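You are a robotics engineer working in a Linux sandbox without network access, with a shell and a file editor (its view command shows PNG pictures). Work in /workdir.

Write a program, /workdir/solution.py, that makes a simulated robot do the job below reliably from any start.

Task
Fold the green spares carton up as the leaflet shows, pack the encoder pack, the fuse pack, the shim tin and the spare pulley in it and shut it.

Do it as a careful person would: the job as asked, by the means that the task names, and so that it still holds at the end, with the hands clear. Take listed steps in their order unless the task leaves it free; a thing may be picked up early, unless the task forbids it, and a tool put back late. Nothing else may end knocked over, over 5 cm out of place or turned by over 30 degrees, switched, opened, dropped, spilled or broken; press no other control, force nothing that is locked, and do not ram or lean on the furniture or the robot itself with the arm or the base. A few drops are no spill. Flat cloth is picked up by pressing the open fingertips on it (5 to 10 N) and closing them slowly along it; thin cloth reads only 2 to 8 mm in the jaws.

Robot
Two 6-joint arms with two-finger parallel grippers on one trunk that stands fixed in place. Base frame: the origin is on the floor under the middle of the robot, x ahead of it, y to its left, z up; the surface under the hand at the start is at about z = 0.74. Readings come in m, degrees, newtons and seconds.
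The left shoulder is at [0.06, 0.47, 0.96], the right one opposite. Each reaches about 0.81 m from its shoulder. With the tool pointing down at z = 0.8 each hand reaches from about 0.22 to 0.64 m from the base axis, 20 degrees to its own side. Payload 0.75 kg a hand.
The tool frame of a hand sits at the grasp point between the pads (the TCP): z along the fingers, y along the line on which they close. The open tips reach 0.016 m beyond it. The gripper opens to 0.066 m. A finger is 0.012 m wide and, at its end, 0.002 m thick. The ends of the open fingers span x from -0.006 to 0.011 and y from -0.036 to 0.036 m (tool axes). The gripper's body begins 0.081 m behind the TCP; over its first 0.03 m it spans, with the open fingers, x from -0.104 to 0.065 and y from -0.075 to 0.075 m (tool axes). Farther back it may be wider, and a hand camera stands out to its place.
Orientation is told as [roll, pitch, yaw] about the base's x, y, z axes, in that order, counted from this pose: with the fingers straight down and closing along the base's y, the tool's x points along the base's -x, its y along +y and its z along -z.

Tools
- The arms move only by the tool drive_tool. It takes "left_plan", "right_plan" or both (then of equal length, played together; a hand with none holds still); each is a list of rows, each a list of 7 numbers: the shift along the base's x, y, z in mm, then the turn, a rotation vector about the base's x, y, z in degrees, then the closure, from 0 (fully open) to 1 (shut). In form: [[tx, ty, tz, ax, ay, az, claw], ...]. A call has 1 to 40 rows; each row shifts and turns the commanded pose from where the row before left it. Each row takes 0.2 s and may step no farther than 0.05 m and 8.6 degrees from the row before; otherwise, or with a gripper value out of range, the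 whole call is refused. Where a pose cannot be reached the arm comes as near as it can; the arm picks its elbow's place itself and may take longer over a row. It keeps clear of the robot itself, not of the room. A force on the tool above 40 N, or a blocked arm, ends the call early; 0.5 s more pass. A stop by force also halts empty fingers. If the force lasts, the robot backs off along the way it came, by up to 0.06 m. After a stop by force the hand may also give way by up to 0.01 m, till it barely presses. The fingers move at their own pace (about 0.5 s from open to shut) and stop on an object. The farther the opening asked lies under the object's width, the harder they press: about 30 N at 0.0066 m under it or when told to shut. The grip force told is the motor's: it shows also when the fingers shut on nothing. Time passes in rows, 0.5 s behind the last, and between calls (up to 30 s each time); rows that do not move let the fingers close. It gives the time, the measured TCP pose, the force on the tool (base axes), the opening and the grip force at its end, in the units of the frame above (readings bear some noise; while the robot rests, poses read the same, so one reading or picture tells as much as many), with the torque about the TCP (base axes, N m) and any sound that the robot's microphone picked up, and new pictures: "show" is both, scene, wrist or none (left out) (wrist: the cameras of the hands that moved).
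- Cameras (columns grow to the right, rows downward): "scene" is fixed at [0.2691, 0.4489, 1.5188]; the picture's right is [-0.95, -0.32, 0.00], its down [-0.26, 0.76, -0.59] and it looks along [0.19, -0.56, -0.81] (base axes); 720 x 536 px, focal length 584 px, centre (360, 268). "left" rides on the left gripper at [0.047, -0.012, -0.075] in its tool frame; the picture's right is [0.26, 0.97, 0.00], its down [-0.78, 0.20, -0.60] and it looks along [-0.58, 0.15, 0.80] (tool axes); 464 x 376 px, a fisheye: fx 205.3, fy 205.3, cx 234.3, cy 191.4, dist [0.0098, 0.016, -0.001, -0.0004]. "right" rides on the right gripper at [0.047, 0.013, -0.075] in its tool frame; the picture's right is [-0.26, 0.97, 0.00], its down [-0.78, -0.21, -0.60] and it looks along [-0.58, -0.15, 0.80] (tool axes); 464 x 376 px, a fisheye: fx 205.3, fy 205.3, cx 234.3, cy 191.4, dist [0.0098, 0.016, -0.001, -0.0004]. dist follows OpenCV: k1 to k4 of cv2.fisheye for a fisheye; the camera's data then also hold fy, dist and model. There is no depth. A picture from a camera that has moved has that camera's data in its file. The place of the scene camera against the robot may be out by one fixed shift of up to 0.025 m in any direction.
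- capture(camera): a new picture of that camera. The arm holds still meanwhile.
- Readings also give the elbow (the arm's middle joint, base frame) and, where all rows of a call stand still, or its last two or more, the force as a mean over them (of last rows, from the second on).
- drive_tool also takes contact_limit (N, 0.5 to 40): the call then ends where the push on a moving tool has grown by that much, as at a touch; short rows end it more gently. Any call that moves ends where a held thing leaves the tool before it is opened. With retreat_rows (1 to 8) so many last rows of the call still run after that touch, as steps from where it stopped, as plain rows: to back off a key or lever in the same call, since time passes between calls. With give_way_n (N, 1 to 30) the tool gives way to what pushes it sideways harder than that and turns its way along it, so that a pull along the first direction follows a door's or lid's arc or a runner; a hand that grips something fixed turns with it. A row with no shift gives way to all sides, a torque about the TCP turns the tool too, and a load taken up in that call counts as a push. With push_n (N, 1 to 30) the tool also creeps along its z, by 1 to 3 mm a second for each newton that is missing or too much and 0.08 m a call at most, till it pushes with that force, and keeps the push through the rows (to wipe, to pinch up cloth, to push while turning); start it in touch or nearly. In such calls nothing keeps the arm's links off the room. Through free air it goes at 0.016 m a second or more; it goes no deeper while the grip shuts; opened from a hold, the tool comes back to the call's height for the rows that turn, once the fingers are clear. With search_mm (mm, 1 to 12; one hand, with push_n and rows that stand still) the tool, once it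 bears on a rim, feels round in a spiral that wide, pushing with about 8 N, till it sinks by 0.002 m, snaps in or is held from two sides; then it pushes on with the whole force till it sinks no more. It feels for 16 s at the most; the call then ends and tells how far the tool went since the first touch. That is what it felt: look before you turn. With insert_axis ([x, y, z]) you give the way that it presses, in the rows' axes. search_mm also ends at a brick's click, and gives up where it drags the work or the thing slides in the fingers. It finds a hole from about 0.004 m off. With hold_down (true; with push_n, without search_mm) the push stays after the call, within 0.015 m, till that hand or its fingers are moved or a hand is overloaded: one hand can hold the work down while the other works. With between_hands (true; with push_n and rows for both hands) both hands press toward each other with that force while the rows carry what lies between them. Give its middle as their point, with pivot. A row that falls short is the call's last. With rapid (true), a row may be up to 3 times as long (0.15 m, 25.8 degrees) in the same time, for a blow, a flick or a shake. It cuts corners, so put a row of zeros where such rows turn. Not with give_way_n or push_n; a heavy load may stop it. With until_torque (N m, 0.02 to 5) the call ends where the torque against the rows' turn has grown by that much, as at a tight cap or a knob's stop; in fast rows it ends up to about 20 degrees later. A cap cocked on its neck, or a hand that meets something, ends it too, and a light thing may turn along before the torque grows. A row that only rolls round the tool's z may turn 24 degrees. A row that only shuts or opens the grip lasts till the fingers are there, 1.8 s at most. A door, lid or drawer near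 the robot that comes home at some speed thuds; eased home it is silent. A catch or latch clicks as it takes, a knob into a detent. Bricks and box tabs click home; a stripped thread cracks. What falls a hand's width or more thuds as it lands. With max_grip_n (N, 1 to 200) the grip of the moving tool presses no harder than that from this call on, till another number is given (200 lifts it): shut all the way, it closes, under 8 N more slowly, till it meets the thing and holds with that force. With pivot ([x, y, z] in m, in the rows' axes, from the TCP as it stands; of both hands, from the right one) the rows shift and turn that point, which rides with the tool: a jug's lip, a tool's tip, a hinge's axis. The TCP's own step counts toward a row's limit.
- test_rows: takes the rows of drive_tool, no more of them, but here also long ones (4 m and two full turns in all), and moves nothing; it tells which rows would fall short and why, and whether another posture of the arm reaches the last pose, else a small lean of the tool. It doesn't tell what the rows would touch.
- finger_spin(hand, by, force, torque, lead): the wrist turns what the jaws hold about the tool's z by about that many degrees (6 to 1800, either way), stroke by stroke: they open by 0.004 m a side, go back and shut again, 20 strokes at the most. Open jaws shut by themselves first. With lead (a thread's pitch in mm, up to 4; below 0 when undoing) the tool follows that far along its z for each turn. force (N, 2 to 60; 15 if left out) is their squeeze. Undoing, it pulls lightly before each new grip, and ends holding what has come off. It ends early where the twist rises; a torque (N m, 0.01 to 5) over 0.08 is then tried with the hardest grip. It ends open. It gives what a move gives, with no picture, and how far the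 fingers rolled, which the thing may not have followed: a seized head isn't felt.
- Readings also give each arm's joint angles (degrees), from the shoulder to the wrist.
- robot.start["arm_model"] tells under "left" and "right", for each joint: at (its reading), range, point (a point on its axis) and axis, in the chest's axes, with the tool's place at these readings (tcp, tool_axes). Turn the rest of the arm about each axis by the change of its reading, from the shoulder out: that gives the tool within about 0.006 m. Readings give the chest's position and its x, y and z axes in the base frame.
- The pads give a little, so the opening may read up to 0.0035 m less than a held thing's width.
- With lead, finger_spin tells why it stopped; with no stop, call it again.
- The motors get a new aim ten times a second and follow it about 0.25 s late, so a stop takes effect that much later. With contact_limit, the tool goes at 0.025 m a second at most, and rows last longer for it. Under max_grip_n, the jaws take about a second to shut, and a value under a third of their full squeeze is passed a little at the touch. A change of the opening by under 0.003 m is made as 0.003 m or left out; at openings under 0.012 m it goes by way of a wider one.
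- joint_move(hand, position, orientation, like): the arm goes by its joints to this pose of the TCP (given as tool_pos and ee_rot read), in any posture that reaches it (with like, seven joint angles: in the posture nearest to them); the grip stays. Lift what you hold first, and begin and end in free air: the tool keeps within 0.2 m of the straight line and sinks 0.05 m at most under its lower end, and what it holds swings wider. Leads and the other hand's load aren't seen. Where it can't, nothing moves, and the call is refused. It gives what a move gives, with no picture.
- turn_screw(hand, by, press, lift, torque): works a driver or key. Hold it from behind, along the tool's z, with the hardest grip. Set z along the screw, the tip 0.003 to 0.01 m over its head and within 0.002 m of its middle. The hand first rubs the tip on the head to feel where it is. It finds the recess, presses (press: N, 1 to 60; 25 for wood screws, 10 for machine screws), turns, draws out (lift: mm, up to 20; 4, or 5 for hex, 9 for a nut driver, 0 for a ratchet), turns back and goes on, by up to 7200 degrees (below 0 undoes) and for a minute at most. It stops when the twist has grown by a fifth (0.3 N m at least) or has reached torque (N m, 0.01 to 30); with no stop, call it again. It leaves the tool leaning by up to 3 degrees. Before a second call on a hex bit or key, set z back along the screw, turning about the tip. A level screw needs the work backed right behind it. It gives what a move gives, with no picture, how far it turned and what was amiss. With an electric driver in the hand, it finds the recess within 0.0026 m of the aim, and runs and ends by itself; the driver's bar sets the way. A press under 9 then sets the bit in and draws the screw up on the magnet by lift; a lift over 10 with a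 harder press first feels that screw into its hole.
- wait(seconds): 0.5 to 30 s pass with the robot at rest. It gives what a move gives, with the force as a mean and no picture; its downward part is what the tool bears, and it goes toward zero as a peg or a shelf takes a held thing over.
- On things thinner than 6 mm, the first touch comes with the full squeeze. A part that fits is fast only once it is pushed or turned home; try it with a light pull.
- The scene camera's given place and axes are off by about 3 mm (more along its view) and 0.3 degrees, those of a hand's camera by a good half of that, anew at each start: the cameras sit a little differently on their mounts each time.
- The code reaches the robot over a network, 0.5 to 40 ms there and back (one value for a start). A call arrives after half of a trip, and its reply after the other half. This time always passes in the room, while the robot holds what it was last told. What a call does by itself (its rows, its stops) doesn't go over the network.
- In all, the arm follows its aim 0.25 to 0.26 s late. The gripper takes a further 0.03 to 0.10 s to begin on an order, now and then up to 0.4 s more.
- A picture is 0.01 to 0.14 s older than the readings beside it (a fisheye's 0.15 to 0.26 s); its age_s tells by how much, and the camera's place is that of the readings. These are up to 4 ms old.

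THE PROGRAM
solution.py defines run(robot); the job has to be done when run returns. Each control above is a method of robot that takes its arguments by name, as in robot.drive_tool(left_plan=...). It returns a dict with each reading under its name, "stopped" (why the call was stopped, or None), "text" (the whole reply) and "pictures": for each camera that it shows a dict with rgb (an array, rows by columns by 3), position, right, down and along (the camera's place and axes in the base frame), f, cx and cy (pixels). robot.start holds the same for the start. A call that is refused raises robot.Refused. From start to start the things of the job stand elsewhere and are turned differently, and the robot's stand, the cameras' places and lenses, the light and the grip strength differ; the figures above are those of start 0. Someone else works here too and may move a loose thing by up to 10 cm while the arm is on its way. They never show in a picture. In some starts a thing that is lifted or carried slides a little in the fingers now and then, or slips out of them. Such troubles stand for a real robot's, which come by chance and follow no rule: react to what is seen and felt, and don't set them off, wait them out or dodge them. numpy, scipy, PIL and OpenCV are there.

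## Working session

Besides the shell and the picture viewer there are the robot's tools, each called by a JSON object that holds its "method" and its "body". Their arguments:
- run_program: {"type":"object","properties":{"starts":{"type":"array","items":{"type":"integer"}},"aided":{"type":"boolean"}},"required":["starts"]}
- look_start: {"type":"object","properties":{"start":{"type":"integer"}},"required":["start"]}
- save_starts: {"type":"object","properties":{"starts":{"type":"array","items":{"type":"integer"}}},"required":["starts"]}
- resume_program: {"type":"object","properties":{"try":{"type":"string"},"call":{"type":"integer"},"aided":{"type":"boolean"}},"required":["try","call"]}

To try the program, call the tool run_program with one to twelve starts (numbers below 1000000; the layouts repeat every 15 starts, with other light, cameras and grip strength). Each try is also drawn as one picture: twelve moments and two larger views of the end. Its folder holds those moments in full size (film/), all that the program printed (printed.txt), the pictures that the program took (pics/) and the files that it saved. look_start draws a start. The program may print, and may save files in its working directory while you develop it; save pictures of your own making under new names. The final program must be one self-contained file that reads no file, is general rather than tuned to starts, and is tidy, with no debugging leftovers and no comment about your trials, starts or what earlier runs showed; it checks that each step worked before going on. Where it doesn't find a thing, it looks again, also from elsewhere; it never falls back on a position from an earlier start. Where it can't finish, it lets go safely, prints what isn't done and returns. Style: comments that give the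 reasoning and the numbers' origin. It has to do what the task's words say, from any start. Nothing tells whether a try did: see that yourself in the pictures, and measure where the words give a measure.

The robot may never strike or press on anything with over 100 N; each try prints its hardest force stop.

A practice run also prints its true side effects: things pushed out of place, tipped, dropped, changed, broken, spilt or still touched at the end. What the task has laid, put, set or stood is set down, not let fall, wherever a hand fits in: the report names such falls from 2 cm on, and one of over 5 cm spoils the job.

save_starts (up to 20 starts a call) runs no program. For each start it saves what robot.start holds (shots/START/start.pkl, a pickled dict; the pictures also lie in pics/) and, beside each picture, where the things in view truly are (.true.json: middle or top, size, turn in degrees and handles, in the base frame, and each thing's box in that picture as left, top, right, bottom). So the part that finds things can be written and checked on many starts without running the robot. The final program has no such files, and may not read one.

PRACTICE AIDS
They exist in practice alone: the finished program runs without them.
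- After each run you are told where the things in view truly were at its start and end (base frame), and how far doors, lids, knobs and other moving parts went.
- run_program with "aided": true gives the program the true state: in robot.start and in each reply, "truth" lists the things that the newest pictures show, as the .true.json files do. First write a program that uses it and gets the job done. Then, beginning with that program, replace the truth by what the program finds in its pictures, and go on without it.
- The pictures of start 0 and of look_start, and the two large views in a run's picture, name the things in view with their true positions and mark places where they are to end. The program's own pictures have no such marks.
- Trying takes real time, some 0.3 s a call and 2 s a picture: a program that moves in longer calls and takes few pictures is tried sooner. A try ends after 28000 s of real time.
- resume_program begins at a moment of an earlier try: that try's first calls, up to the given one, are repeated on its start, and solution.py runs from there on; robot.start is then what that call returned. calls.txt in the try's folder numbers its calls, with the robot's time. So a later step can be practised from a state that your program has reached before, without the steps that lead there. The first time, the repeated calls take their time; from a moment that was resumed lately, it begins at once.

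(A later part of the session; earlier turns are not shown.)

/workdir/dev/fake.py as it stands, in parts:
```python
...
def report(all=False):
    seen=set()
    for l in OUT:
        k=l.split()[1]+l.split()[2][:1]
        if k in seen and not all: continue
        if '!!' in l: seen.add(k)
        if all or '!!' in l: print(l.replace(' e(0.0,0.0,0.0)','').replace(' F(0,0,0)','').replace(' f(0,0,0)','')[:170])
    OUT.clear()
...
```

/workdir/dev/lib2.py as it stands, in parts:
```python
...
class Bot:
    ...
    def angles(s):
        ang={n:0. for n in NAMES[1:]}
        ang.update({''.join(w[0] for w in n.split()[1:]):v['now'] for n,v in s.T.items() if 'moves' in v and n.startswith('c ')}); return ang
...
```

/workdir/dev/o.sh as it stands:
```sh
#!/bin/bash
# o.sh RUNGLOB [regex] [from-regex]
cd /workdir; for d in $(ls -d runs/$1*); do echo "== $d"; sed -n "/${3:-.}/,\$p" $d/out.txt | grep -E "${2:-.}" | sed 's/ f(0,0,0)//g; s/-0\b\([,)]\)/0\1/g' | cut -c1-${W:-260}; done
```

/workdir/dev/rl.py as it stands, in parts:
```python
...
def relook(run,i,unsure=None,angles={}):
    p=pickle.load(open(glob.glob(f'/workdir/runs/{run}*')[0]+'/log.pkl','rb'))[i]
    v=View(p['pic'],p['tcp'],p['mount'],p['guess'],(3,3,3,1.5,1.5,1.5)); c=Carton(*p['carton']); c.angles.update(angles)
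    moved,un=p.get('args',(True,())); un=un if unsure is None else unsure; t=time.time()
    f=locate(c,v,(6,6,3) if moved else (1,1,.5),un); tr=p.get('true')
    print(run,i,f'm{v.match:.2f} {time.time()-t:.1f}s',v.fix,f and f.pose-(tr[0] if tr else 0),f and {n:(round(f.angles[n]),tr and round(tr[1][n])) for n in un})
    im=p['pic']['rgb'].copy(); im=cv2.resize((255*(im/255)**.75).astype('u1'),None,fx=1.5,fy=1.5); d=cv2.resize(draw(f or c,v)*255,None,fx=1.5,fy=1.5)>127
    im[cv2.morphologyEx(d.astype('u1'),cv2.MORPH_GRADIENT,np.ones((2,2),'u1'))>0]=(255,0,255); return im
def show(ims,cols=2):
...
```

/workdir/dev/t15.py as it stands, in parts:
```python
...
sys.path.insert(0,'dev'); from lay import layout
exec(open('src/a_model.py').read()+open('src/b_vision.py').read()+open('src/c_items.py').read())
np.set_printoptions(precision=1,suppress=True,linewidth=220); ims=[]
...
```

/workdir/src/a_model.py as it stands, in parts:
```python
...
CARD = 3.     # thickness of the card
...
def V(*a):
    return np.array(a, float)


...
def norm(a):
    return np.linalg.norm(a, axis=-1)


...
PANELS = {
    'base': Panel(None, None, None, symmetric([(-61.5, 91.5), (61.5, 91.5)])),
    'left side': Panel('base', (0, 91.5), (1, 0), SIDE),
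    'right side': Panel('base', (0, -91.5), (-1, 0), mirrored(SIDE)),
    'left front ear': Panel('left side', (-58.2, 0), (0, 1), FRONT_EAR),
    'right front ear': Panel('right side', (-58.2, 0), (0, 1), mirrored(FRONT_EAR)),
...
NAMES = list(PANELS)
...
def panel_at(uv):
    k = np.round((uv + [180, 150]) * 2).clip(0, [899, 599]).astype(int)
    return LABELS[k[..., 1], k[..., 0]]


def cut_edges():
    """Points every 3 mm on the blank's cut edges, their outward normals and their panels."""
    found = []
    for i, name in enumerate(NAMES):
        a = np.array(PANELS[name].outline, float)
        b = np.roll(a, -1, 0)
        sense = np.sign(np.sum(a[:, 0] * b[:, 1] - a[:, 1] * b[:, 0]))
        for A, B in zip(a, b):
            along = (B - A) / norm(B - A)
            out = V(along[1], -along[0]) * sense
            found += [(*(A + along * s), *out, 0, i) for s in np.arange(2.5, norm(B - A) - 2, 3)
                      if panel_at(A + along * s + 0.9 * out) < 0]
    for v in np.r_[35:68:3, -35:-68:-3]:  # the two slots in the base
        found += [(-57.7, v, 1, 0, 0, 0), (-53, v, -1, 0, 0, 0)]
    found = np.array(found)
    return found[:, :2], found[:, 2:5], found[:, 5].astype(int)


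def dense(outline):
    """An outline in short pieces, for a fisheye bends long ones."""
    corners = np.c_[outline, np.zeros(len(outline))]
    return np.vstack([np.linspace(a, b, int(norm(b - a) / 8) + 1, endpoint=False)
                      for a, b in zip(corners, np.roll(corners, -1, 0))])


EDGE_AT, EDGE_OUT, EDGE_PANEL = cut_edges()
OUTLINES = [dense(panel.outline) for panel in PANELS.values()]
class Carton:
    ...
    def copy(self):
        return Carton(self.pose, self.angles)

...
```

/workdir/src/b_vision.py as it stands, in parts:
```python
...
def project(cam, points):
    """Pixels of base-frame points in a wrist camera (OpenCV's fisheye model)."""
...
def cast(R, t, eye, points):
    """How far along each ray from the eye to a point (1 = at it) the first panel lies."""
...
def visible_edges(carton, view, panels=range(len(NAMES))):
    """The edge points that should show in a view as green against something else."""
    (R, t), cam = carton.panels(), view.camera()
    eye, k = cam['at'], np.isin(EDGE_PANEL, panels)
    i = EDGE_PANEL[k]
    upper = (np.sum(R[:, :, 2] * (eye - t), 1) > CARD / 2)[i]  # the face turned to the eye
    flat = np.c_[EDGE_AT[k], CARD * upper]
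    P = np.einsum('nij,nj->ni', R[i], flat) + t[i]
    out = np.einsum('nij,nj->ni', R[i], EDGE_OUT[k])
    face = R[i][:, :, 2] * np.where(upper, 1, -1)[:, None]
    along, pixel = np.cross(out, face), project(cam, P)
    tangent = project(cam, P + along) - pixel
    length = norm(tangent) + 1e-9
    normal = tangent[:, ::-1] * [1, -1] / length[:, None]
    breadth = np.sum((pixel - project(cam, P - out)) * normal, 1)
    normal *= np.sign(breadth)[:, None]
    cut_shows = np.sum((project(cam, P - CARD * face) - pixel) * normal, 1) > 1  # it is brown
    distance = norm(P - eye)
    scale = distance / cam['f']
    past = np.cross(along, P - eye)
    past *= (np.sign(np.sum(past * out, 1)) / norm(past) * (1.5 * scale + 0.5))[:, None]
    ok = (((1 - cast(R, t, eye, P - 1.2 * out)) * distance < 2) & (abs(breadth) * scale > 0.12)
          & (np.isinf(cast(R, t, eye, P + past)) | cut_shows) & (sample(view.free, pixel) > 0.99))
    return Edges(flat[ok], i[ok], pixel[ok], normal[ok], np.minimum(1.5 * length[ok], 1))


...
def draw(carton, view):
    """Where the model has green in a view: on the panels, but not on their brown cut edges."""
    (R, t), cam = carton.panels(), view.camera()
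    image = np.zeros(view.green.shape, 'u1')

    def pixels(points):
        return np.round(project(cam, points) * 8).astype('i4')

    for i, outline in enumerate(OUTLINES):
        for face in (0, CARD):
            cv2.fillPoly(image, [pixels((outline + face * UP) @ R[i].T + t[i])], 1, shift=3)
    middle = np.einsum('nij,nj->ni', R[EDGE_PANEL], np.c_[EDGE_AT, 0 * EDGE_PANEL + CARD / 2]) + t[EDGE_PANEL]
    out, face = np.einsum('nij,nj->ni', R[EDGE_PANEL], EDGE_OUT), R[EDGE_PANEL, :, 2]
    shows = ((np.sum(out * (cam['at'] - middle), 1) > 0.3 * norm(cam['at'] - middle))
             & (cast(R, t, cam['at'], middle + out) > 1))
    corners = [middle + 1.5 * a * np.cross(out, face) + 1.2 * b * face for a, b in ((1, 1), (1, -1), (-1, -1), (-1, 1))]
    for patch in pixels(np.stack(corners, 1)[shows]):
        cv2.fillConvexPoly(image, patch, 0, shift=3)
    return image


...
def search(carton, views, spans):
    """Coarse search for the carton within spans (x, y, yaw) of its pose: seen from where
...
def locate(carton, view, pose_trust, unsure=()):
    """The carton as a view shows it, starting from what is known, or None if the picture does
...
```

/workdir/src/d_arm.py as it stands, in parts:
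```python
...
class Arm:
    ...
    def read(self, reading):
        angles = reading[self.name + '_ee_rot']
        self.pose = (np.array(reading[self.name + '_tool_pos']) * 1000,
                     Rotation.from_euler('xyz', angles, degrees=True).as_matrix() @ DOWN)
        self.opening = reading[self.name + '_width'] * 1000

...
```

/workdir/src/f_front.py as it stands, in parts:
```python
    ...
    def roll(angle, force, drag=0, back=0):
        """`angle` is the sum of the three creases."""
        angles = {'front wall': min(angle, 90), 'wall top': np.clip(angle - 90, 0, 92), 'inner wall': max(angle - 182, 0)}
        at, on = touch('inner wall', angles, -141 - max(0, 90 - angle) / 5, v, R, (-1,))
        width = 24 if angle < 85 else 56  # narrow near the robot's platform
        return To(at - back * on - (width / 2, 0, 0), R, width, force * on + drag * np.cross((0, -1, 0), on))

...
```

{"method": "run_program", "body": {"starts": [6,12,13,1], "aided": true}}

```text
start 6: the program ran to its end; ended at 333 s after 194 calls; force stops 1, the hardest at 49 N; side effects: kit box is still touched; kit box inner is still touched; picture: runs/047_start6/film.png
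truly, at the start (base frame, m): green spares carton middle [0.389, 0.121, 0.741], turned -88.0 degrees; encoder pack middle [0.413, 0.32, 0.749], turned -14.0 degrees; green spares carton inside top [0.391, 0.121, 0.743], turned -88.0 degrees; fuse pack middle [0.472, -0.077, 0.749], turned 106.0 degrees; shim tin middle [0.308, -0.143, 0.749], turned 119.0 degrees; spare pulley middle [0.489, 0.302, 0.748], turned 88.0 degrees; green spares carton right front ear middle [0.307, 0.005, 0.741], turned to -0.0 degrees (shut 90.0, open 0.0); green spares carton right side middle [0.392, 0.008, 0.741], turned to 0.0 degrees (shut 90.0, open 0.0); green spares carton wall top middle [0.281, 0.117, 0.741], turned to -0.0 degrees (shut 90.0, open 0.0); green spares carton inner wall middle [0.256, 0.117, 0.741], turned to 0.0 degrees (shut 90.0, open 0.0); green spares carton front wall middle [0.306, 0.118, 0.741], turned to -0.0 degrees (shut 90.0, open 0.0); green spares carton right back ear middle [0.475, 0.01, 0.741], turned to 0.0 degrees (shut 90.0, open 0.0); green spares carton left front ear middle [0.3, 0.231, 0.741], turned to -0.0 degrees (shut 90.0, open 0.0); green spares carton left side middle [0.386, 0.234, 0.741], turned to 0.0 degrees (shut 90.0, open 0.0); green spares carton back wall middle [0.472, 0.123, 0.741], turned to -0.0 degrees (shut 90.0, open 0.0); scrap tray middle [0.505, -0.22, 0.754], turned -90.0 degrees
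truly, at the end (base frame, m): green spares carton middle [0.393, 0.054, 0.741], turned -92.0 degrees; encoder pack middle [0.413, 0.32, 0.749], turned -14.0 degrees; green spares carton inside top [0.395, 0.054, 0.743], turned -92.0 degrees; fuse pack middle [0.383, -0.236, 0.749], turned -178.0 degrees; shim tin middle [0.286, -0.236, 0.749], turned 119.0 degrees; spare pulley middle [0.489, 0.302, 0.748], turned 88.0 degrees; green spares carton right front ear middle [0.342, -0.012, 0.766], turned to 108.8 degrees (shut 90.0, open 0.0); green spares carton back wall middle [0.476, 0.052, 0.741], turned to -0.0 degrees (shut 90.0, open 0.0); green spares carton wall top middle [0.336, 0.056, 0.787], turned to 52.7 degrees (shut 90.0, open 0.0); green spares carton inner wall middle [0.36, 0.055, 0.786], turned to 40.7 degrees (shut 90.0, open 0.0); green spares carton front wall middle [0.332, 0.056, 0.763], turned to 92.1 degrees (shut 90.0, open 0.0); green spares carton left back ear middle [0.476, 0.157, 0.761], turned to -27.4 degrees (shut 90.0, open 0.0); green spares carton right side middle [0.39, -0.039, 0.763], turned to 83.5 degrees (shut 90.0, open 0.0); green spares carton left side middle [0.396, 0.148, 0.763], turned to 83.5 degrees (shut 90.0, open 0.0); green spares carton lid middle [0.554, 0.05, 0.742], turned to 0.0 degrees (shut 90.0, open 0.0); green spares carton left front ear middle [0.346, 0.124, 0.766], turned to 109.3 degrees (shut 90.0, open 0.0)
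truly, parts that move: green spares carton right front ear turns from 90 (shut) to 0 (open) degrees: -0 at the start, -20.9 to 137.9 on the way, 108.8 at the end; green spares carton right side turns from 90 (shut) to 0 (open) degrees: 0 at the start, 0 to 143.4 on the way, 83.5 at the end; green spares carton wall top turns from 90 (shut) to 0 (open) degrees: -0 at the start, -0 to 58.3 on the way, 52.7 at the end; green spares carton inner wall turns from 90 (shut) to 0 (open) degrees: 0 at the start, 0 to 40.7 on the way, 40.7 at the end; green spares carton front wall turns from 90 (shut) to 0 (open) degrees: -0 at the start, -0 to 93.5 on the way, 92.1 at the end; green spares carton right back ear turns from 90 (shut) to 0 (open) degrees: 0 at the start, -20.9 to 0.1 on the way, -8.9 at the end; green spares carton left front ear turns from 90 (shut) to 0 (open) degrees: -0 at the start, -56.8 to 136.7 on the way, 109.3 at the end; green spares carton left side turns from 90 (shut) to 0 (open) degrees: 0 at the start, 0 to 153.3 on the way, 83.5 at the end

start 12: the program ran to its end; ended at 369 s after 221 calls; force stops 0; side effects: kit box is still touched; kit box front is still touched; kit box inner is still touched; picture: runs/047_start12/film.png
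truly, at the start (base frame, m): green spares carton middle [0.402, 0.104, 0.741], turned -69.0 degrees; encoder pack middle [0.38, 0.312, 0.749], turned -115.0 degrees; green spares carton inside top [0.404, 0.105, 0.743], turned -69.0 degrees; fuse pack middle [0.536, -0.042, 0.749], turned -166.0 degrees; shim tin middle [0.34, -0.104, 0.749], turned 12.0 degrees; spare pulley middle [0.304, 0.338, 0.748], turned -174.0 degrees; green spares carton right front ear middle [0.363, -0.032, 0.741], turned to -0.0 degrees (shut 90.0, open 0.0); green spares carton inner wall middle [0.279, 0.057, 0.741], turned to -0.0 degrees (shut 90.0, open 0.0); green spares carton wall top middle [0.302, 0.066, 0.741], turned to -0.0 degrees (shut 90.0, open 0.0); green spares carton front wall middle [0.325, 0.074, 0.741], turned to -0.0 degrees (shut 90.0, open 0.0); green spares carton right side middle [0.443, -0.001, 0.741], turned to 0.0 degrees (shut 90.0, open 0.0); green spares carton left front ear middle [0.282, 0.179, 0.741], turned to -0.0 degrees (shut 90.0, open 0.0); green spares carton left side middle [0.362, 0.21, 0.741], turned to 0.0 degrees (shut 90.0, open 0.0); green spares carton left back ear middle [0.439, 0.239, 0.741], turned to 0.0 degrees (shut 90.0, open 0.0); green spares carton right back ear middle [0.52, 0.029, 0.741], turned to 0.0 degrees (shut 90.0, open 0.0); green spares carton back wall middle [0.48, 0.134, 0.741], turned to -0.0 degrees (shut 90.0, open 0.0)
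truly, at the end (base frame, m): green spares carton middle [0.411, 0.053, 0.744], turned -88.0 degrees; encoder pack middle [0.38, 0.312, 0.749], turned -115.0 degrees; green spares carton inside top [0.413, 0.053, 0.745], turned -88.0 degrees; fuse pack middle [0.446, -0.223, 0.749], turned 178.0 degrees; shim tin middle [0.337, -0.223, 0.749], turned 12.0 degrees; spare pulley middle [0.304, 0.338, 0.748], turned -174.0 degrees; green spares carton front wall middle [0.349, 0.05, 0.765], turned to 89.9 degrees (shut 90.0, open 0.0); green spares carton inner wall middle [0.356, 0.051, 0.768], turned to 108.5 degrees (shut 90.0, open 0.0); green spares carton wall top middle [0.353, 0.05, 0.788], turned to 71.7 degrees (shut 90.0, open 0.0); green spares carton right side middle [0.415, -0.038, 0.766], turned to 90.8 degrees (shut 90.0, open 0.0); green spares carton left side middle [0.407, 0.144, 0.766], turned to 90.8 degrees (shut 90.0, open 0.0); green spares carton right back ear middle [0.493, -0.049, 0.766], turned to -36.3 degrees (shut 90.0, open 0.0); green spares carton left back ear middle [0.482, 0.164, 0.766], turned to -42.9 degrees (shut 90.0, open 0.0); green spares carton back wall middle [0.494, 0.056, 0.744], turned to -0.1 degrees (shut 90.0, open 0.0); green spares carton lid middle [0.572, 0.06, 0.745], turned to 0.0 degrees (shut 90.0, open 0.0); green spares carton right lid wing middle [0.579, -0.043, 0.744], turned to 0.0 degrees (shut 90.0, open 0.0)
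truly, parts that move: green spares carton right front ear turns from 90 (shut) to 0 (open) degrees: -0 at the start, -66.7 to 140 on the way, 89.6 at the end; green spares carton inner wall turns from 90 (shut) to 0 (open) degrees: -0 at the start, -0 to 109 on the way, 108.5 at the end; green spares carton wall top turns from 90 (shut) to 0 (open) degrees: -0 at the start, -0 to 98.7 on the way, 71.7 at the end; green spares carton front wall turns from 90 (shut) to 0 (open) degrees: -0 at the start, -0 to 90.7 on the way, 89.9 at the end; green spares carton right side turns from 90 (shut) to 0 (open) degrees: 0 at the start, -0.1 to 156.9 on the way, 90.8 at the end; green spares carton left front ear turns from 90 (shut) to 0 (open) degrees: -0 at the start, -75.9 to 141 on the way, 89.6 at the end; green spares carton left side turns from 90 (shut) to 0 (open) degrees: 0 at the start, 0 to 159.8 on the way, 90.8 at the end; green spares carton left back ear turns from 90 (shut) to 0 (open) degrees: 0 at the start, -75.9 to 0.1 on the way, -42.9 at the end

start 13: the program ran to its end; ended at 376 s after 221 calls; force stops 0; side effects: kit box front is still touched; kit box right front ear is still touched; kit box inner is still touched; picture: runs/047_start13/film.png
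truly, at the start (base frame, m): green spares carton middle [0.401, -0.005, 0.741], turned -90.0 degrees; encoder pack middle [0.282, 0.165, 0.749], turned -58.0 degrees; green spares carton inside top [0.403, -0.005, 0.743], turned -90.0 degrees; fuse pack middle [0.343, -0.231, 0.749], turned -85.0 degrees; shim tin middle [0.512, -0.162, 0.749], turned 178.0 degrees; spare pulley middle [0.508, 0.212, 0.748], turned -80.0 degrees; green spares carton left front ear middle [0.315, 0.108, 0.741], turned to -0.0 degrees (shut 90.0, open 0.0); green spares carton left side middle [0.4, 0.109, 0.741], turned to 0.0 degrees (shut 90.0, open 0.0); green spares carton front wall middle [0.318, -0.005, 0.741], turned to -0.0 degrees (shut 90.0, open 0.0); green spares carton wall top middle [0.293, -0.005, 0.741], turned to -0.0 degrees (shut 90.0, open 0.0); green spares carton inner wall middle [0.269, -0.005, 0.741], turned to 0.0 degrees (shut 90.0, open 0.0); green spares carton left back ear middle [0.483, 0.109, 0.741], turned to 0.0 degrees (shut 90.0, open 0.0); green spares carton right front ear middle [0.316, -0.118, 0.741], turned to -0.0 degrees (shut 90.0, open 0.0); green spares carton right side middle [0.402, -0.118, 0.741], turned to 0.0 degrees (shut 90.0, open 0.0); yellow tray middle [0.405, 0.32, 0.752], turned -180.0 degrees; green spares carton back wall middle [0.484, -0.004, 0.741], turned to -0.0 degrees (shut 90.0, open 0.0)
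truly, at the end (base frame, m): green spares carton middle [0.392, 0.015, 0.742], turned -86.0 degrees; encoder pack middle [0.258, 0.279, 0.749], turned -1.0 degrees; green spares carton inside top [0.394, 0.015, 0.743], turned -86.0 degrees; fuse pack middle [0.346, -0.248, 0.749], turned 1.0 degrees; shim tin middle [0.379, -0.328, 0.749], turned 178.0 degrees; spare pulley middle [0.541, 0.252, 0.748], turned -81.0 degrees; green spares carton right front ear middle [0.338, -0.056, 0.766], turned to 89.2 degrees (shut 90.0, open 0.0); green spares carton front wall middle [0.33, 0.011, 0.763], turned to 88.5 degrees (shut 90.0, open 0.0); green spares carton wall top middle [0.329, 0.011, 0.788], turned to 0.4 degrees (shut 90.0, open 0.0); green spares carton inner wall middle [0.333, 0.011, 0.812], turned to 11.5 degrees (shut 90.0, open 0.0); green spares carton left front ear middle [0.329, 0.078, 0.766], turned to 89.3 degrees (shut 90.0, open 0.0); green spares carton right side middle [0.398, -0.079, 0.763], turned to 83.9 degrees (shut 90.0, open 0.0); green spares carton left side middle [0.386, 0.108, 0.763], turned to 84.0 degrees (shut 90.0, open 0.0); green spares carton left back ear middle [0.46, 0.13, 0.761], turned to -43.2 degrees (shut 90.0, open 0.0); green spares carton right back ear middle [0.48, -0.081, 0.762], turned to -17.0 degrees (shut 90.0, open 0.0); green spares carton back wall middle [0.475, 0.02, 0.742], turned to -0.2 degrees (shut 90.0, open 0.0)
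truly, parts that move: green spares carton left front ear turns from 90 (shut) to 0 (open) degrees: -0 at the start, -77.6 to 139.3 on the way, 89.3 at the end; green spares carton left side turns from 90 (shut) to 0 (open) degrees: 0 at the start, 0 to 160.3 on the way, 84 at the end; green spares carton front wall turns from 90 (shut) to 0 (open) degrees: -0 at the start, -0 to 92.3 on the way, 88.5 at the end; green spares carton wall top turns from 90 (shut) to 0 (open) degrees: -0 at the start, -0 to 35.6 on the way, 0.4 at the end; green spares carton inner wall turns from 90 (shut) to 0 (open) degrees: 0 at the start, 0 to 100.7 on the way, 11.5 at the end; green spares carton left back ear turns from 90 (shut) to 0 (open) degrees: 0 at the start, -77.6 to 0.1 on the way, -43.2 at the end; green spares carton right front ear turns from 90 (shut) to 0 (open) degrees: -0 at the start, -35.3 to 139.1 on the way, 89.2 at the end; green spares carton right side turns from 90 (shut) to 0 (open) degrees: 0 at the start, 0 to 149.1 on the way, 83.9 at the end

start 1: the program ran to its end; ended at 165 s after 96 calls; force stops 0; side effects: kit box is still touched; picture: runs/047_start1/film.png
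truly, at the start (base frame, m): green spares carton middle [0.362, 0.058, 0.741], turned -95.0 degrees; encoder pack middle [0.614, 0.195, 0.749], turned 67.0 degrees; green spares carton inside top [0.363, 0.057, 0.743], turned -95.0 degrees; fuse pack middle [0.483, -0.164, 0.749], turned -27.0 degrees; shim tin middle [0.281, -0.13, 0.749], turned 125.0 degrees; spare pulley middle [0.265, 0.32, 0.748], turned 142.0 degrees; green spares carton right side middle [0.352, -0.055, 0.741], turned to 0.0 degrees (shut 90.0, open 0.0); green spares carton right front ear middle [0.267, -0.048, 0.741], turned to -0.0 degrees (shut 90.0, open 0.0); green spares carton right back ear middle [0.435, -0.062, 0.741], turned to 0.0 degrees (shut 90.0, open 0.0); green spares carton left side middle [0.371, 0.17, 0.741], turned to 0.0 degrees (shut 90.0, open 0.0); green spares carton front wall middle [0.279, 0.064, 0.741], turned to -0.0 degrees (shut 90.0, open 0.0); green spares carton back wall middle [0.445, 0.051, 0.741], turned to -0.0 degrees (shut 90.0, open 0.0); green spares carton left front ear middle [0.286, 0.177, 0.741], turned to -0.0 degrees (shut 90.0, open 0.0); green spares carton wall top middle [0.254, 0.066, 0.741], turned to -0.0 degrees (shut 90.0, open 0.0); green spares carton right lid wing middle [0.517, -0.058, 0.741], turned to 0.0 degrees (shut 90.0, open 0.0); green spares carton left back ear middle [0.453, 0.163, 0.741], turned to 0.0 degrees (shut 90.0, open 0.0)
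truly, at the end (base frame, m): green spares carton middle [0.401, 0.035, 0.741], turned -90.0 degrees; encoder pack middle [0.585, 0.251, 0.749], turned -1.0 degrees; green spares carton inside top [0.403, 0.035, 0.743], turned -90.0 degrees; fuse pack middle [0.389, -0.247, 0.749], turned 0.0 degrees; shim tin middle [0.278, -0.251, 0.749], turned 125.0 degrees; spare pulley middle [0.265, 0.32, 0.748], turned 142.0 degrees; green spares carton front wall middle [0.318, 0.035, 0.742], turned to 0.4 degrees (shut 90.0, open 0.0); green spares carton right side middle [0.401, -0.061, 0.763], turned to 77.5 degrees (shut 90.0, open 0.0); green spares carton wall top middle [0.293, 0.034, 0.742], turned to -0.0 degrees (shut 90.0, open 0.0); green spares carton right front ear middle [0.316, -0.065, 0.762], turned to -8.0 degrees (shut 90.0, open 0.0); green spares carton back wall middle [0.484, 0.035, 0.741], turned to 0.0 degrees (shut 90.0, open 0.0); green spares carton inner wall middle [0.268, 0.034, 0.742], turned to -0.0 degrees (shut 90.0, open 0.0); green spares carton left side middle [0.4, 0.147, 0.747], turned to 15.0 degrees (shut 90.0, open 0.0); green spares carton right back ear middle [0.484, -0.064, 0.762], turned to -8.0 degrees (shut 90.0, open 0.0); green spares carton left front ear middle [0.315, 0.147, 0.747], turned to 0.2 degrees (shut 90.0, open 0.0); green spares carton left back ear middle [0.483, 0.147, 0.747], turned to 0.1 degrees (shut 90.0, open 0.0)
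truly, parts that move: green spares carton right side turns from 90 (shut) to 0 (open) degrees: 0 at the start, 0 to 145.1 on the way, 77.5 at the end; green spares carton right front ear turns from 90 (shut) to 0 (open) degrees: -0 at the start, -23.9 to 0.1 on the way, -8 at the end; green spares carton right back ear turns from 90 (shut) to 0 (open) degrees: 0 at the start, -23.9 to 0.1 on the way, -8 at the end; green spares carton left side turns from 90 (shut) to 0 (open) degrees: 0 at the start, 0 to 39.4 on the way, 15 at the end; green spares carton front wall turns from 90 (shut) to 0 (open) degrees: -0 at the start, -0 to 1 on the way, 0.4 at the end; green spares carton back wall turns from 90 (shut) to 0 (open) degrees: -0 at the start, -0 to 10.8 on the way, 0 at the end; green spares carton left front ear turns from 90 (shut) to 0 (open) degrees: -0 at the start, -0 to 0.2 on the way, 0.2 at the end; green spares carton wall top turns from 90 (shut) to 0 (open) degrees: -0 at the start, -0 to -0 on the way, -0 at the end
```

```bash
cd /workdir; W=175 dev/o.sh 047_start6 '>>|FAIL|STOP|MARK|roll_in' 'MARK side2' | cut -c1-175; W=175 dev/o.sh 047_start13 '>>|FAIL|STOP|MARK|roll_in' 'MARK ear2' | grep -v '^   >> .*(.*,.*,.*) true.*est None.*XX'
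```

```text
== runs/047_start6
MARK side2 call 110 t 193.4
   >> #18 hold:1173 r m0.90 fix(-0.9,-0.2,-5.9,-2.1,-3.7,2.6) true (391,46,1) est (3.4,-2.9,0.6)  ls=89 rs=85 lfe=-27 rfe=-9 lbe=-27 rbe=-9 llw=1
   >> #19 sweep_ear:1343 l m0.90 fix(-0.4,-3.0,0.2,-1.0,-1.2,-0.4) true (392,47,1) est (1.5,0.5,0.6)  ls=89 rs=85 lfe=-27 rfe=-9 lbe=-27 rbe=-9 llw=1
   >> #20 dwell true (392,47,1) est None  ls=85 rs=85 lfe=136 rfe=-9 lbe=-27 rbe=-9 llw=1
   >> #21 fold_front_ear:1368 l m0.70 fix(-0.7,-2.7,0.9,-0.5,-0.9,-0.4) true (391,47,1) est (2.5,3.3,0.9)  ls=84 rs=85 lfe=81 rfe=-9 lbe=-27 rbe=-9 llw=1
MARK ear1 call 130 t 227.9
   >> #22 hold:1173 l m0.90 fix(0.1,0.5,-0.6,-0.0,-1.6,0.1) true (391,45,1) est (1.0,1.3,0.2)  ls=84 rs=85 lfe=81 rfe=-9 lbe=-27 rbe=-9 llw=1
   >> #23 sweep_ear:1343 r m0.91 fix(-0.3,1.7,-2.2,-0.6,-3.8,2.8) true (391,45,1) est (0.3,-2.7,0.3)  ls=84 rs=85 lfe=81 rfe=-9 lbe=-27 rbe=-9 llw=1
   >> #24 dwell true (390,46,1) est None  ls=84 rs=78 lfe=81 rfe=137 lbe=-27 rbe=-9 llw=1
   >> #25 fold_front_ear:1368 r m0.89 fix(-0.1,1.2,-1.1,-0.7,-3.9,2.7) true (390,46,1) est (1.4,-5.8,-0.0)  ls=84 rs=78 lfe=81 rfe=81 lbe=-27 rbe=-9 llw=1
MARK ear2 call 151 t 267.4
   >> #26 raise_front_wall:1386 l m0.84 fix(-0.3,-3.3,0.7,-0.5,-1.3,-0.3) true (390,46,1) est (1.2,-0.5,0.5)  ls=84 rs=78 lfe=81 rfe=81 lbe=-27 rbe=-9 llw=1
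   >> #27 raise_front_wall:1387 r m0.89 fix(-11.8,-3.6,-7.0,-3.4,-2.5,3.4) true (390,46,1) est (1.9,-0.3,0.5)  ls=84 rs=78 lfe=81 rfe=81 lbe=-27 rbe=-9 llw=1
   >> #28 raise_front_wall:1395 r m0.84 fix(-5.1,-2.6,-7.5,-3.3,-2.5,2.8) true (390,52,0) est (9.2,-1.2,-0.4)  ls=83 rs=78 lfe=80 rfe=81 lbe=-27 rbe=-9 fw=7 wt=1 llw=1
   >> #29 dwell true (393,57,-2) est None  ls=81 rs=78 lfe=100 rfe=97 lbe=-27 rbe=-9 fw=92 wt=7 iw=4 llw=1
   >> #30 raise_front_wall:1406 r m0.89 fix(-3.4,-2.8,-5.6,-2.9,-2.9,2.6) true (393,56,-2) est (8.5,0.0,-0.6)  ls=81 rs=78 lfe=81 rfe=81 lbe=-27 rbe=-9 fw=52 wt=1 iw=1 llw=1
MARK front call 181 t 317.9
[322] roll_inner_wall:1426 R(-145,55,89) e(-1.3,-1.0,0.7) F(-4,10,0) w24/0 
   >> #31 roll_inner_wall:1426 r m0.87 fix(0.7,0.9,-3.8,-0.8,-3.9,2.6) true (392,56,-2) est (1.4,-3.9,-0.3)  ls=81 rs=78 lfe=81 rfe=81 lbe=-27 rbe=-9 fw=52 wt=1 iw=1 llw=1
[323] roll_inner_wall:1427 R(-143,58,58) e(0.8,2.1,-0.2) F(0,1,2) w24/0 
[324] roll_inner_wall:1427 R(-144,56,59) e(-0.9,0.4,1.0) F(-1,4,2) w24/0 
[326] roll_inner_wall:1428 R(-95,56,82) e(4.5,0.1,2.6) f(2,0,0) F(-7,10,0) w24/0 
[327] roll_inner_wall:1429 R(-94,58,82) e(7.8,1.8,1.2) f(3,0,0) F(5,-12,-3) w56/0 L(59,-24,6) e(2.3,-1.7,0.2) f(0,3,-15) F(-2,-4,9) w66/0 
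[328] roll_inner_wall:1429 R(-79,60,82) e(10.4,3.2,0.7) f(4,0,-1) F(-7,8,1) w56/0 L(59,-23,6) e(2.2,-1.2,0.2) f(-1,3,-15) F(0,-2,9) w66/0 
[329] roll_inner_wall:1429 R(-73,59,78) e(1.6,1.9,0.4) f(2,1,-3) F(-9,10,4) w56/0 L(59,-23,6) e(2.1,-1.2,0.1) f(-1,2,-15) F(3,1,7) w66/0 
[330] roll_inner_wall:1429 R(-67,57,69) e(-3.5,-0.2,-1.4) f(1,0,-5) F(-8,10,6) w56/0 L(59,-23,6) e(2.2,-1.2,0.1) f(-1,2,-15) F(0,0,7) w66/0 
[331] roll_inner_wall:1429 R(-59,57,57) e(-3.0,-0.4,-1.7) f(0,-1,-6) F(-6,8,6) w56/0 L(59,-23,6) e(2.1,-1.2,0.1) f(-1,1,-15) F(1,-2,9) w66/0 
[331] roll_inner_wall:1429 R(-57,57,51) e(-3.6,-0.7,3.4) f(0,-1,-7) F(-8,13,16) w55/0 L(59,-23,6) e(2.3,-1.4,0.1) f(-1,1,-15) F(4,1,8) w66/0 
[332] roll_inner_wall:1429 R(-57,56,47) e(-3.4,-1.2,9.5) f(0,-3,-11) F(-4,7,30) w55/0 L(60,-24,5) e(2.5,-1.6,-0.1) f(-1,1,-15) F(5,1,11) w66/0 
[333] roll_inner_wall:1429 R(-58,55,47) e(0.0,0.0,0.0) F(-3,5,5) w56/0 L(60,-23,6) e(0.0,0.0,0.0) F(0,-1,3) w66/0 STOP stopped in row 2 (right hand): the force on the tool pas
FAIL stopped in row 2 (right hand): the force on the tool passed its limit at 49 N (the readings are from after the stop); the commanded pose is now the measured one 850
== runs/047_start13
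MARK ear2 call 170 t 299.7
   >> #30 raise_front_wall:1386 l m0.85 fix(-3.1,0.0,-0.8,1.4,-1.0,-1.0) true (387,10,2) est (-3.6,-0.0,-1.1)  ls=82 rs=76 lfe=79 rfe=83 lbe=-43 rbe=-17 llw=1
   >> #31 raise_front_wall:1387 r m0.86 fix(-4.5,6.3,5.5,1.9,2.4,0.3) true (387,10,2) est (-3.4,-0.7,-0.8)  ls=82 rs=76 lfe=79 rfe=83 lbe=-43 rbe=-17 llw=1
   >> #32 raise_front_wall:1395 r m0.87 fix(-4.1,0.0,6.0,1.9,2.4,0.3) true (392,11,2) est (-3.3,-7.4,-0.2)  ls=87~82 rs=76 lfe=79 rfe=82 lbe=-43 rbe=-17 fw=9 wt=3 iw=2 llw=1
   >> #33 dwell true (395,13,3) est None  ls=84 rs=76 lfe=89 rfe=88 lbe=-43 rbe=-17 fw=86 wt=5 iw=3 llw=1
   >> #34 raise_front_wall:1406 r m0.83 fix(-3.9,-1.5,3.7,1.7,2.4,0.1) true (395,13,3) est (-1.5,-9.8,-1.4)  ls=84 rs=76 lfe=81 rfe=83 lbe=-43 rbe=-17 fw=48 wt=1 iw=1 llw=1
MARK front call 197 t 346.9
[351] roll_inner_wall:1426 R(-149,56,84) e(-1.0,-0.3,0.5) F(-2,6,2) w24/0 
   >> #35 roll_inner_wall:1426 r m0.86 fix(-2.1,-1.2,0.5,-1.1,0.4,-0.5) true (395,13,3) est (-9.0,11.6,0.6)  ls=84 rs=76 lfe=81 rfe=83 lbe=-43 rbe=-17 fw=48 wt=1 iw=1 llw=1
[352] roll_inner_wall:1427 R(-147,57,54) e(1.1,0.9,0.3) F(-3,7,3) w24/0 
[354] roll_inner_wall:1428 R(-97,56,81) e(2.0,0.2,1.7) f(2,0,0) F(-6,9,1) w24/0 
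[356] roll_inner_wall:1429 R(-97,58,82) e(5.2,1.6,1.4) f(3,0,0) F(4,-7,-3) w56/0 L(58,-9,5) e(0.1,-1.9,0.1) f(0,3,-15) F(6,1,7) w66/0 
[356] roll_inner_wall:1429 R(-85,59,84) e(6.1,1.7,2.3) f(4,0,-1) F(-7,7,2) w56/0 L(58,-9,5) e(0.1,-1.9,0.0) f(-1,3,-15) F(5,1,8) w66/0 
[357] roll_inner_wall:1429 R(-73,59,79) e(2.2,1.5,1.4) f(3,0,-4) F(-8,6,5) w55/0 L(58,-9,5) e(0.1,-1.9,0.0) f(-1,2,-15) F(4,2,8) w66/0 
[358] roll_inner_wall:1429 R(-65,58,70) e(-0.3,1.1,-0.1) f(2,-1,-7) F(-5,6,7) w56/0 L(58,-9,5) e(0.1,-1.9,0.0) f(0,2,-15) F(0,-2,7) w66/0 
[358] roll_inner_wall:1429 R(-59,58,59) e(-1.6,0.9,-0.3) f(1,-1,-8) F(-6,7,8) w56/0 L(58,-9,5) e(0.1,-2.0,-0.0) f(0,2,-15) F(2,0,6) w66/0 
[359] roll_inner_wall:1429 R(-58,58,49) e(-3.6,0.9,2.1) f(1,-3,-10) F(-11,15,19) w55/0 L(58,-9,5) e(0.3,-2.2,-0.1) f(0,3,-15) F(2,-1,8) w66/0 
[360] roll_inner_wall:1429 R(-56,54,38) e(-1.6,-2.9,-0.2) f(2,-5,-15) F(1,0,14) w56/0 L(58,-9,5) e(0.1,-2.0,0.0) f(0,4,-15) F(5,-1,8) w66/0 
[361] roll_inner_wall:1429 R(-57,54,33) e(0.1,-3.3,1.5) f(1,-4,-14) F(2,0,15) w56/0 L(58,-9,5) e(0.1,-1.9,0.0) f(0,3,-15) F(5,1,7) w66/0 
MARK hooked call 210 t 361.9
[363] roll_inner_wall:1431 R(-46,65,16) e(-3.8,8.3,-12.0) f(2,0,-11) F(-8,8,2) w44/1 L(57,-9,5) e(-0.9,-1.5,-0.2) f(0,1,-15) F(-1,0,7) w66/0 
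[364] roll_inner_wall:1431 R(-46,62,12) e(0.0,4.4,-7.5) f(2,0,-2) F(2,-5,0) w39/1 L(57,-9,5) e(-0.8,-2.0,-0.3) f(0,0,-15) F(-1,-1,8) w66/0 
[365] roll_inner_wall:1431 R(-46,60,13) e(0.4,2.9,-1.0) f(2,0,3) F(-5,6,0) w39/1 L(57,-10,5) e(-0.6,-2.9,-0.3) f(0,1,-15) F(1,0,11) w66/0 
[365] roll_inner_wall:1431 R(-44,56,14) e(2.0,-0.3,5.2) f(2,0,5) F(-9,9,2) w39/1 L(58,-10,5) e(0.6,-3.2,-0.0) f(1,1,-15) F(0,-1,7) w66/0 
[367] roll_inner_wall:1431 R(-43,53,10) e(2.5,-3.0,4.4) f(2,0,2) F(-9,8,3) w36/0 L(59,-11,5) e(2.0,-4.2,-0.1) f(1,2,-15) F(-1,-1,8) w66/0 
[368] roll_inner_wall:1434 R(-52,54,10) e(5.1,-2.1,5.1) f(0,0,1) F(9,-9,-1) w5/33 
MARK rolled call 217 t 369.2
   >> #36 press_tabs_home:1446 l m0.49 fix(-2.6,-0.7,-3.6,2.4,0.5,-0.8) true (392,15,4) est (2.4,10.1,-0.4)  ls=84~90 rs=84~90 lfe=89 rfe=89 lbe=-43 rbe=-17 fw=88 wt=0~75 iw=1
FAIL the carton does not look as expected 905
```

```bash
cd /workdir; W=190 dev/o.sh 047_start12 '.' 'MARK hooked'; W=190 dev/o.sh 047_start1/ '.' 'MARK out' 2>/dev/null | tail -14
```

```text
== runs/047_start12
MARK hooked call 209 t 352.1
[353] roll_inner_wall:1431 R(-41,55,29) e(-0.0,-1.4,0.9) f(2,0,-1) F(-13,11,6) w45/2 L(57,-22,4) e(-1.6,-2.2,-0.2) f(1,2,-15) F(0,1,9) w66/0 
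[354] roll_inner_wall:1431 R(-43,55,23) e(2.0,-2.9,3.3) f(2,0,-2) F(0,-3,8) w39/2 L(57,-23,4) e(-1.3,-3.1,-0.1) f(0,1,-15) F(1,1,9) w66/0 
[355] roll_inner_wall:1431 R(-43,56,16) e(1.8,-1.2,1.7) f(2,0,-4) F(-7,8,7) w39/3 L(57,-23,4) e(-1.3,-3.1,-0.1) f(0,1,-15) F(0,1,10) w66/0 
[356] roll_inner_wall:1431 R(-43,56,8) e(1.9,-1.0,-0.8) f(2,0,-3) F(-4,3,6) w39/5 L(57,-23,4) e(-1.3,-3.2,-0.1) f(0,1,-15) F(-2,0,10) w66/0 
[358] roll_inner_wall:1431 R(-44,58,4) e(0.0,0.0,0.0) F(-6,8,2) w37/4 L(58,-23,5) e(0.0,0.0,0.0) F(-1,1,-1) w66/0 STOP stopped in row 1 (right hand): the held thing left the tool; the comman
[359] roll_inner_wall:1431 R(-43,58,4) e(2.0,1.3,-1.9) f(2,0,-2) F(8,-15,-4) w37/4 L(57,-24,5) e(-0.4,-0.9,-0.0) f(0,1,-15) F(5,5,13) w65/0 
[361] roll_inner_wall:1434 R(-59,57,5) e(-1.6,1.2,-0.3) f(0,0,3) F(1,-2,-2) w8/19 
MARK rolled call 217 t 362.3
[364] let_go:1185 L(54,-25,8) e(-2.1,-1.0,-5.4) F(7,4,-6) w66/0 
[366] let_go:1186 L(53,-36,87) e(-2.2,-1.4,-2.8) F(8,5,-4) w66/0 
[369] press_tabs_home:1446 L(-56,-61,79) e(0.5,-0.9,-1.5) F(4,4,-4) w0/18 
   >> #37 press_tabs_home:1446 l m0.38 fix(0.5,-0.4,3.2,-1.9,-1.9,-1.7) true (411,53,2) est (3.2,4.4,0.6)  ls=91 rs=91 lfe=90 rfe=90 lbe=-43 rbe=-36 fw=90 wt=72 iw=108 llw=1
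FAIL the carton does not look as expected 905
END t=369 calls=221 pics=38 real=387 cpu=10 from 15:34:22
== runs/047_start1/calls.txt
== runs/047_start1/film
== runs/047_start1/film.png
== runs/047_start1/log.pkl
== runs/047_start1/mark_aside.pkl
== runs/047_start1/mark_out.pkl
== runs/047_start1/out.txt
== runs/047_start1/pics
== runs/047_start1/printed.txt
== runs/047_start1/solution.py
```

```bash
cd /workdir; sed -n '/MARK out/,$p' runs/047_start1/out.txt | sed 's/ f(0,0,0)//g' | tail -22 | cut -c1-200; python3 dev/rl.py "'047_start12',37" "'047_start13',35"
```

```text
[122] prise_up:1299 R(-1,147,11) e(-0.6,1.4,-0.5) F(-4,3,4) w66/0 
[126] prise_up:1300 R(-2,68,143) e(-2.1,0.0,-1.8) f(0,-1,1) F(1,0,-6) w66/0 
[134] prise_up:1302 R(-1,124,1) e(-1.4,1.4,-0.9) F(-5,4,6) w66/0 
[136] let_go:1185 L(-1,-112,13) e(-2.0,-1.4,-2.6) F(5,5,-7) w66/0 
[137] let_go:1186 L(1,-122,49) e(0.4,-1.5,-0.7) F(6,4,-5) w66/0 
[139] hold:1177 L(-1,-15,34) e(-1.0,-0.0,-0.9) F(-5,-5,2) w66/0 
[140] press_down:1154 L(-0,-15,11) e(-0.2,0.1,-0.9) F(-6,-6,4) w66/0 
[142] press_down:1155 L(1,-14,6) e(0.6,0.6,3.1) f(0,0,-6) F(-8,-9,16) w66/0 
[143] press_down:1158 L(0,-15,6) e(-0.1,-0.4,0.0) f(0,0,-14) F(7,8,6) w66/0 
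[145] fold_side:1323 R(-2,81,32) e(-1.8,0.8,-0.3) f(0,-4,-1) F(-5,8,4) w66/0 
   >> #11 fold_side:1325 r m0.89 fix(-1.3,-4.7,2.9,1.2,-0.2,1.8) true (385,11,1) est (3.0,-8.6,-1.0)  ls=15 rs=97 fw=1 llw=1
[146] fold_side:1326 R(-5,73,25) e(-5.0,0.4,-3.2) f(0,-3,-2) F(-7,8,3) w66/0 L(-3,-13,6) e(-0.1,-3.2,0.1) f(0,2,-14) F(-2,-1,7) w66/0 
[147] fold_side:1326 R(-3,69,23) e(-3.4,1.6,-0.8) f(1,-4,-3) F(-10,13,10) w66/0 L(-1,-14,6) e(1.2,-4.1,0.2) f(-0,2,-14) F(1,-4,7) w66/0 
[148] fold_side:1326 R(-1,64,21) e(-2.3,1.0,0.5) f(4,-8,-8) F(-11,17,16) w66/0 L(-1,-15,6) e(1.7,-4.5,0.2) f(-2,5,-14) F(8,-0,5) w66/0 
[149] fold_side:1326 R(2,55,20) e(-0.1,-5.6,3.4) f(6,-10,-12) F(-7,10,14) w66/0 L(-23,-0,7) e(-20.3,10.2,0.7) f(-3,6,-14) F(-2,-3,4) w66/0 
[150] fold_side:1326 R(-15,76,14) e(5.1,0.7,-3.2) f(4,-8,-11) F(6,-4,-4) w66/0 L(-22,-1,6) e(-19.5,9.3,0.3) f(-0,3,-14) F(-5,-2,5) w66/0 
   >> #12 dwell true (396,31,-1) est None  ls=15 rs=83 rfe=-8 rbe=-8 llw=1
[164] fold_side:1328 R(0,120,29) e(0.0,-0.4,-0.9) F(5,-5,-6) w66/0 
[165] fold_side:1329 R(-0,139,69) e(-0.5,-0.9,-1.3) F(5,-4,-6) w66/0 
   >> #13 fold_side:1332 r m0.76 fix(-4.6,-10.3,3.3,0.8,-0.4,2.8) true (401,35,0) est (-2.7,-16.2,1.4)  ls=15 rs=78~60 rfe=-8~0 rbe=-8~-1 llw=1
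FAIL the right side has not stayed up 1334
END t=165 calls=96 pics=14 real=165 cpu=5 from 15:34:21
047_start12 37 m0.29 0.1s [ 0.8 -0.1  2.6 -0.7 -1.1 -1.9] None None
047_start13 35 m0.25 0.1s [-0.9 -0.1  1.   0.5  2.5 -0.5] None None
```

View /tmp/m.png

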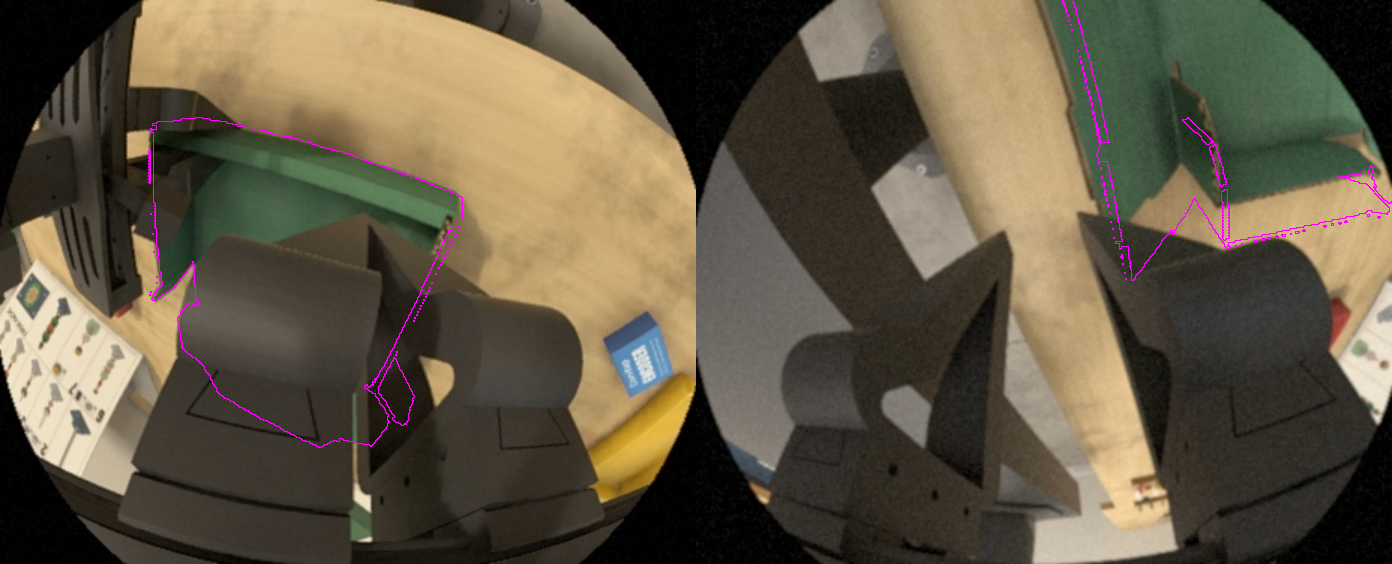

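```bash
cd /workdir
python3 - <<'E'
p='src/a_model.py'; s=open(p).read()
a=s.index('def cut_edges'); b=s.index('def dense')
s=s[:a]+'''def panel_edges():
    """Points every 3 mm round each panel: their places, their outward normals, their panels
    and the crease they lie on (0 for a cut edge)."""
    found = []
    for i, name in enumerate(NAMES):
        a = np.array(PANELS[name].outline, float)
        b = np.roll(a, -1, 0)
        sense = np.sign(np.sum(a[:, 0] * b[:, 1] - a[:, 1] * b[:, 0]))
        for A, B in zip(a, b):
            along = (B - A) / norm(B - A)
            out = V(along[1], -along[0]) * sense
            for s in np.arange(2.5, norm(B - A) - 2, 3):
                beyond = panel_at(A + along * s + 0.9 * out)
                found.append((*(A + along * s), *out, 0, i, 0 if beyond < 0 else max(i, beyond)))
    for v in np.r_[35:68:3, -35:-68:-3]:  # the two slots in the base
        found += [(-57.7, v, 1, 0, 0, 0, 0), (-53, v, -1, 0, 0, 0, 0)]
    found = np.array(found)
    return found[:, :2], found[:, 2:5], *found[:, 5:].T.astype(int)


'''+s[b:]
s=s.replace("EDGE_AT, EDGE_OUT, EDGE_PANEL = cut_edges()","EDGE_AT, EDGE_OUT, EDGE_PANEL, EDGE_CREASE = panel_edges()")
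open(p,'w').write(s)

p='src/b_vision.py'; s=open(p).read()
s=s.replace('''    eye, k = cam['at'], np.isin(EDGE_PANEL, panels)
''','''    folded = [i for i in panels if carton.angles.get(NAMES[i], 90) > 30]  # with 0, for cut edges
    eye, k = cam['at'], np.isin(EDGE_PANEL, panels) & np.isin(EDGE_CREASE, folded)
''')
s=s.replace('''    cut_shows = np.sum((project(cam, P - CARD * face) - pixel) * normal, 1) > 1  # it is brown
''','''    cut_shows = np.sum((project(cam, P - CARD * face) - pixel) * normal, 1) > 1  # it is brown
    cut_shows &= EDGE_CREASE[k] == 0
''')
s=s.replace('''             & (cast(R, t, cam['at'], middle + out) > 1))''','''             & (cast(R, t, cam['at'], middle + out) > 1) & (EDGE_CREASE == 0))''')
open(p,'w').write(s)
p='dev/rl.py'; s=open(p).read()
s=s.replace("(3,3,3,1.5,1.5,1.5)","(4,4,3,2,2,1.5)")
s=s.replace("f=locate(c,v,(6,6,3) if moved else (1,1,.5),un); tr=p.get('true')","f=locate(c,v,(6,6,3) if moved else (1,1,.5),un); tr=p.get('true')\n    if f is None: sh=c.copy(); search(sh,[v],(108,108,30)); f=locate(sh,v,(20,20,6),un); print('searched')")
s=s.replace("    im[cv2.morph","    for q in visible_edges(f or c,v).pixel: cv2.circle(im,(int(q[0]*1.5+.75),int(q[1]*1.5+.75)),2,(255,255,0),-1)\n    im[cv2.morph")
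open(p,'w').write(s)
E
python3 dev/rl.py "'047_start12',37" "'047_start13',35" "'047_start13',34" "'046_start6',46"
```

```text
searched
047_start12 37 m0.49 0.4s [ 1.1 -0.7  2.9 -0.4 -1.  -1.8] None None
searched
047_start13 35 m0.86 0.4s [-2.1 -1.1  0.7 -0.9  0.4 -0.6] [-8.6 11.9  0.4] {}
047_start13 34 m0.82 0.3s [-4.2 -2.1  4.9  1.7  2.6  0.1] [-0.8 -8.5 -1.8] {'front wall': (50, 48)}
046_start6 46 m0.69 0.1s [-4.5 -0.4 -0.8  0.8 -1.2 -0.5] [-4.7  2.2 -0.9] {}
```

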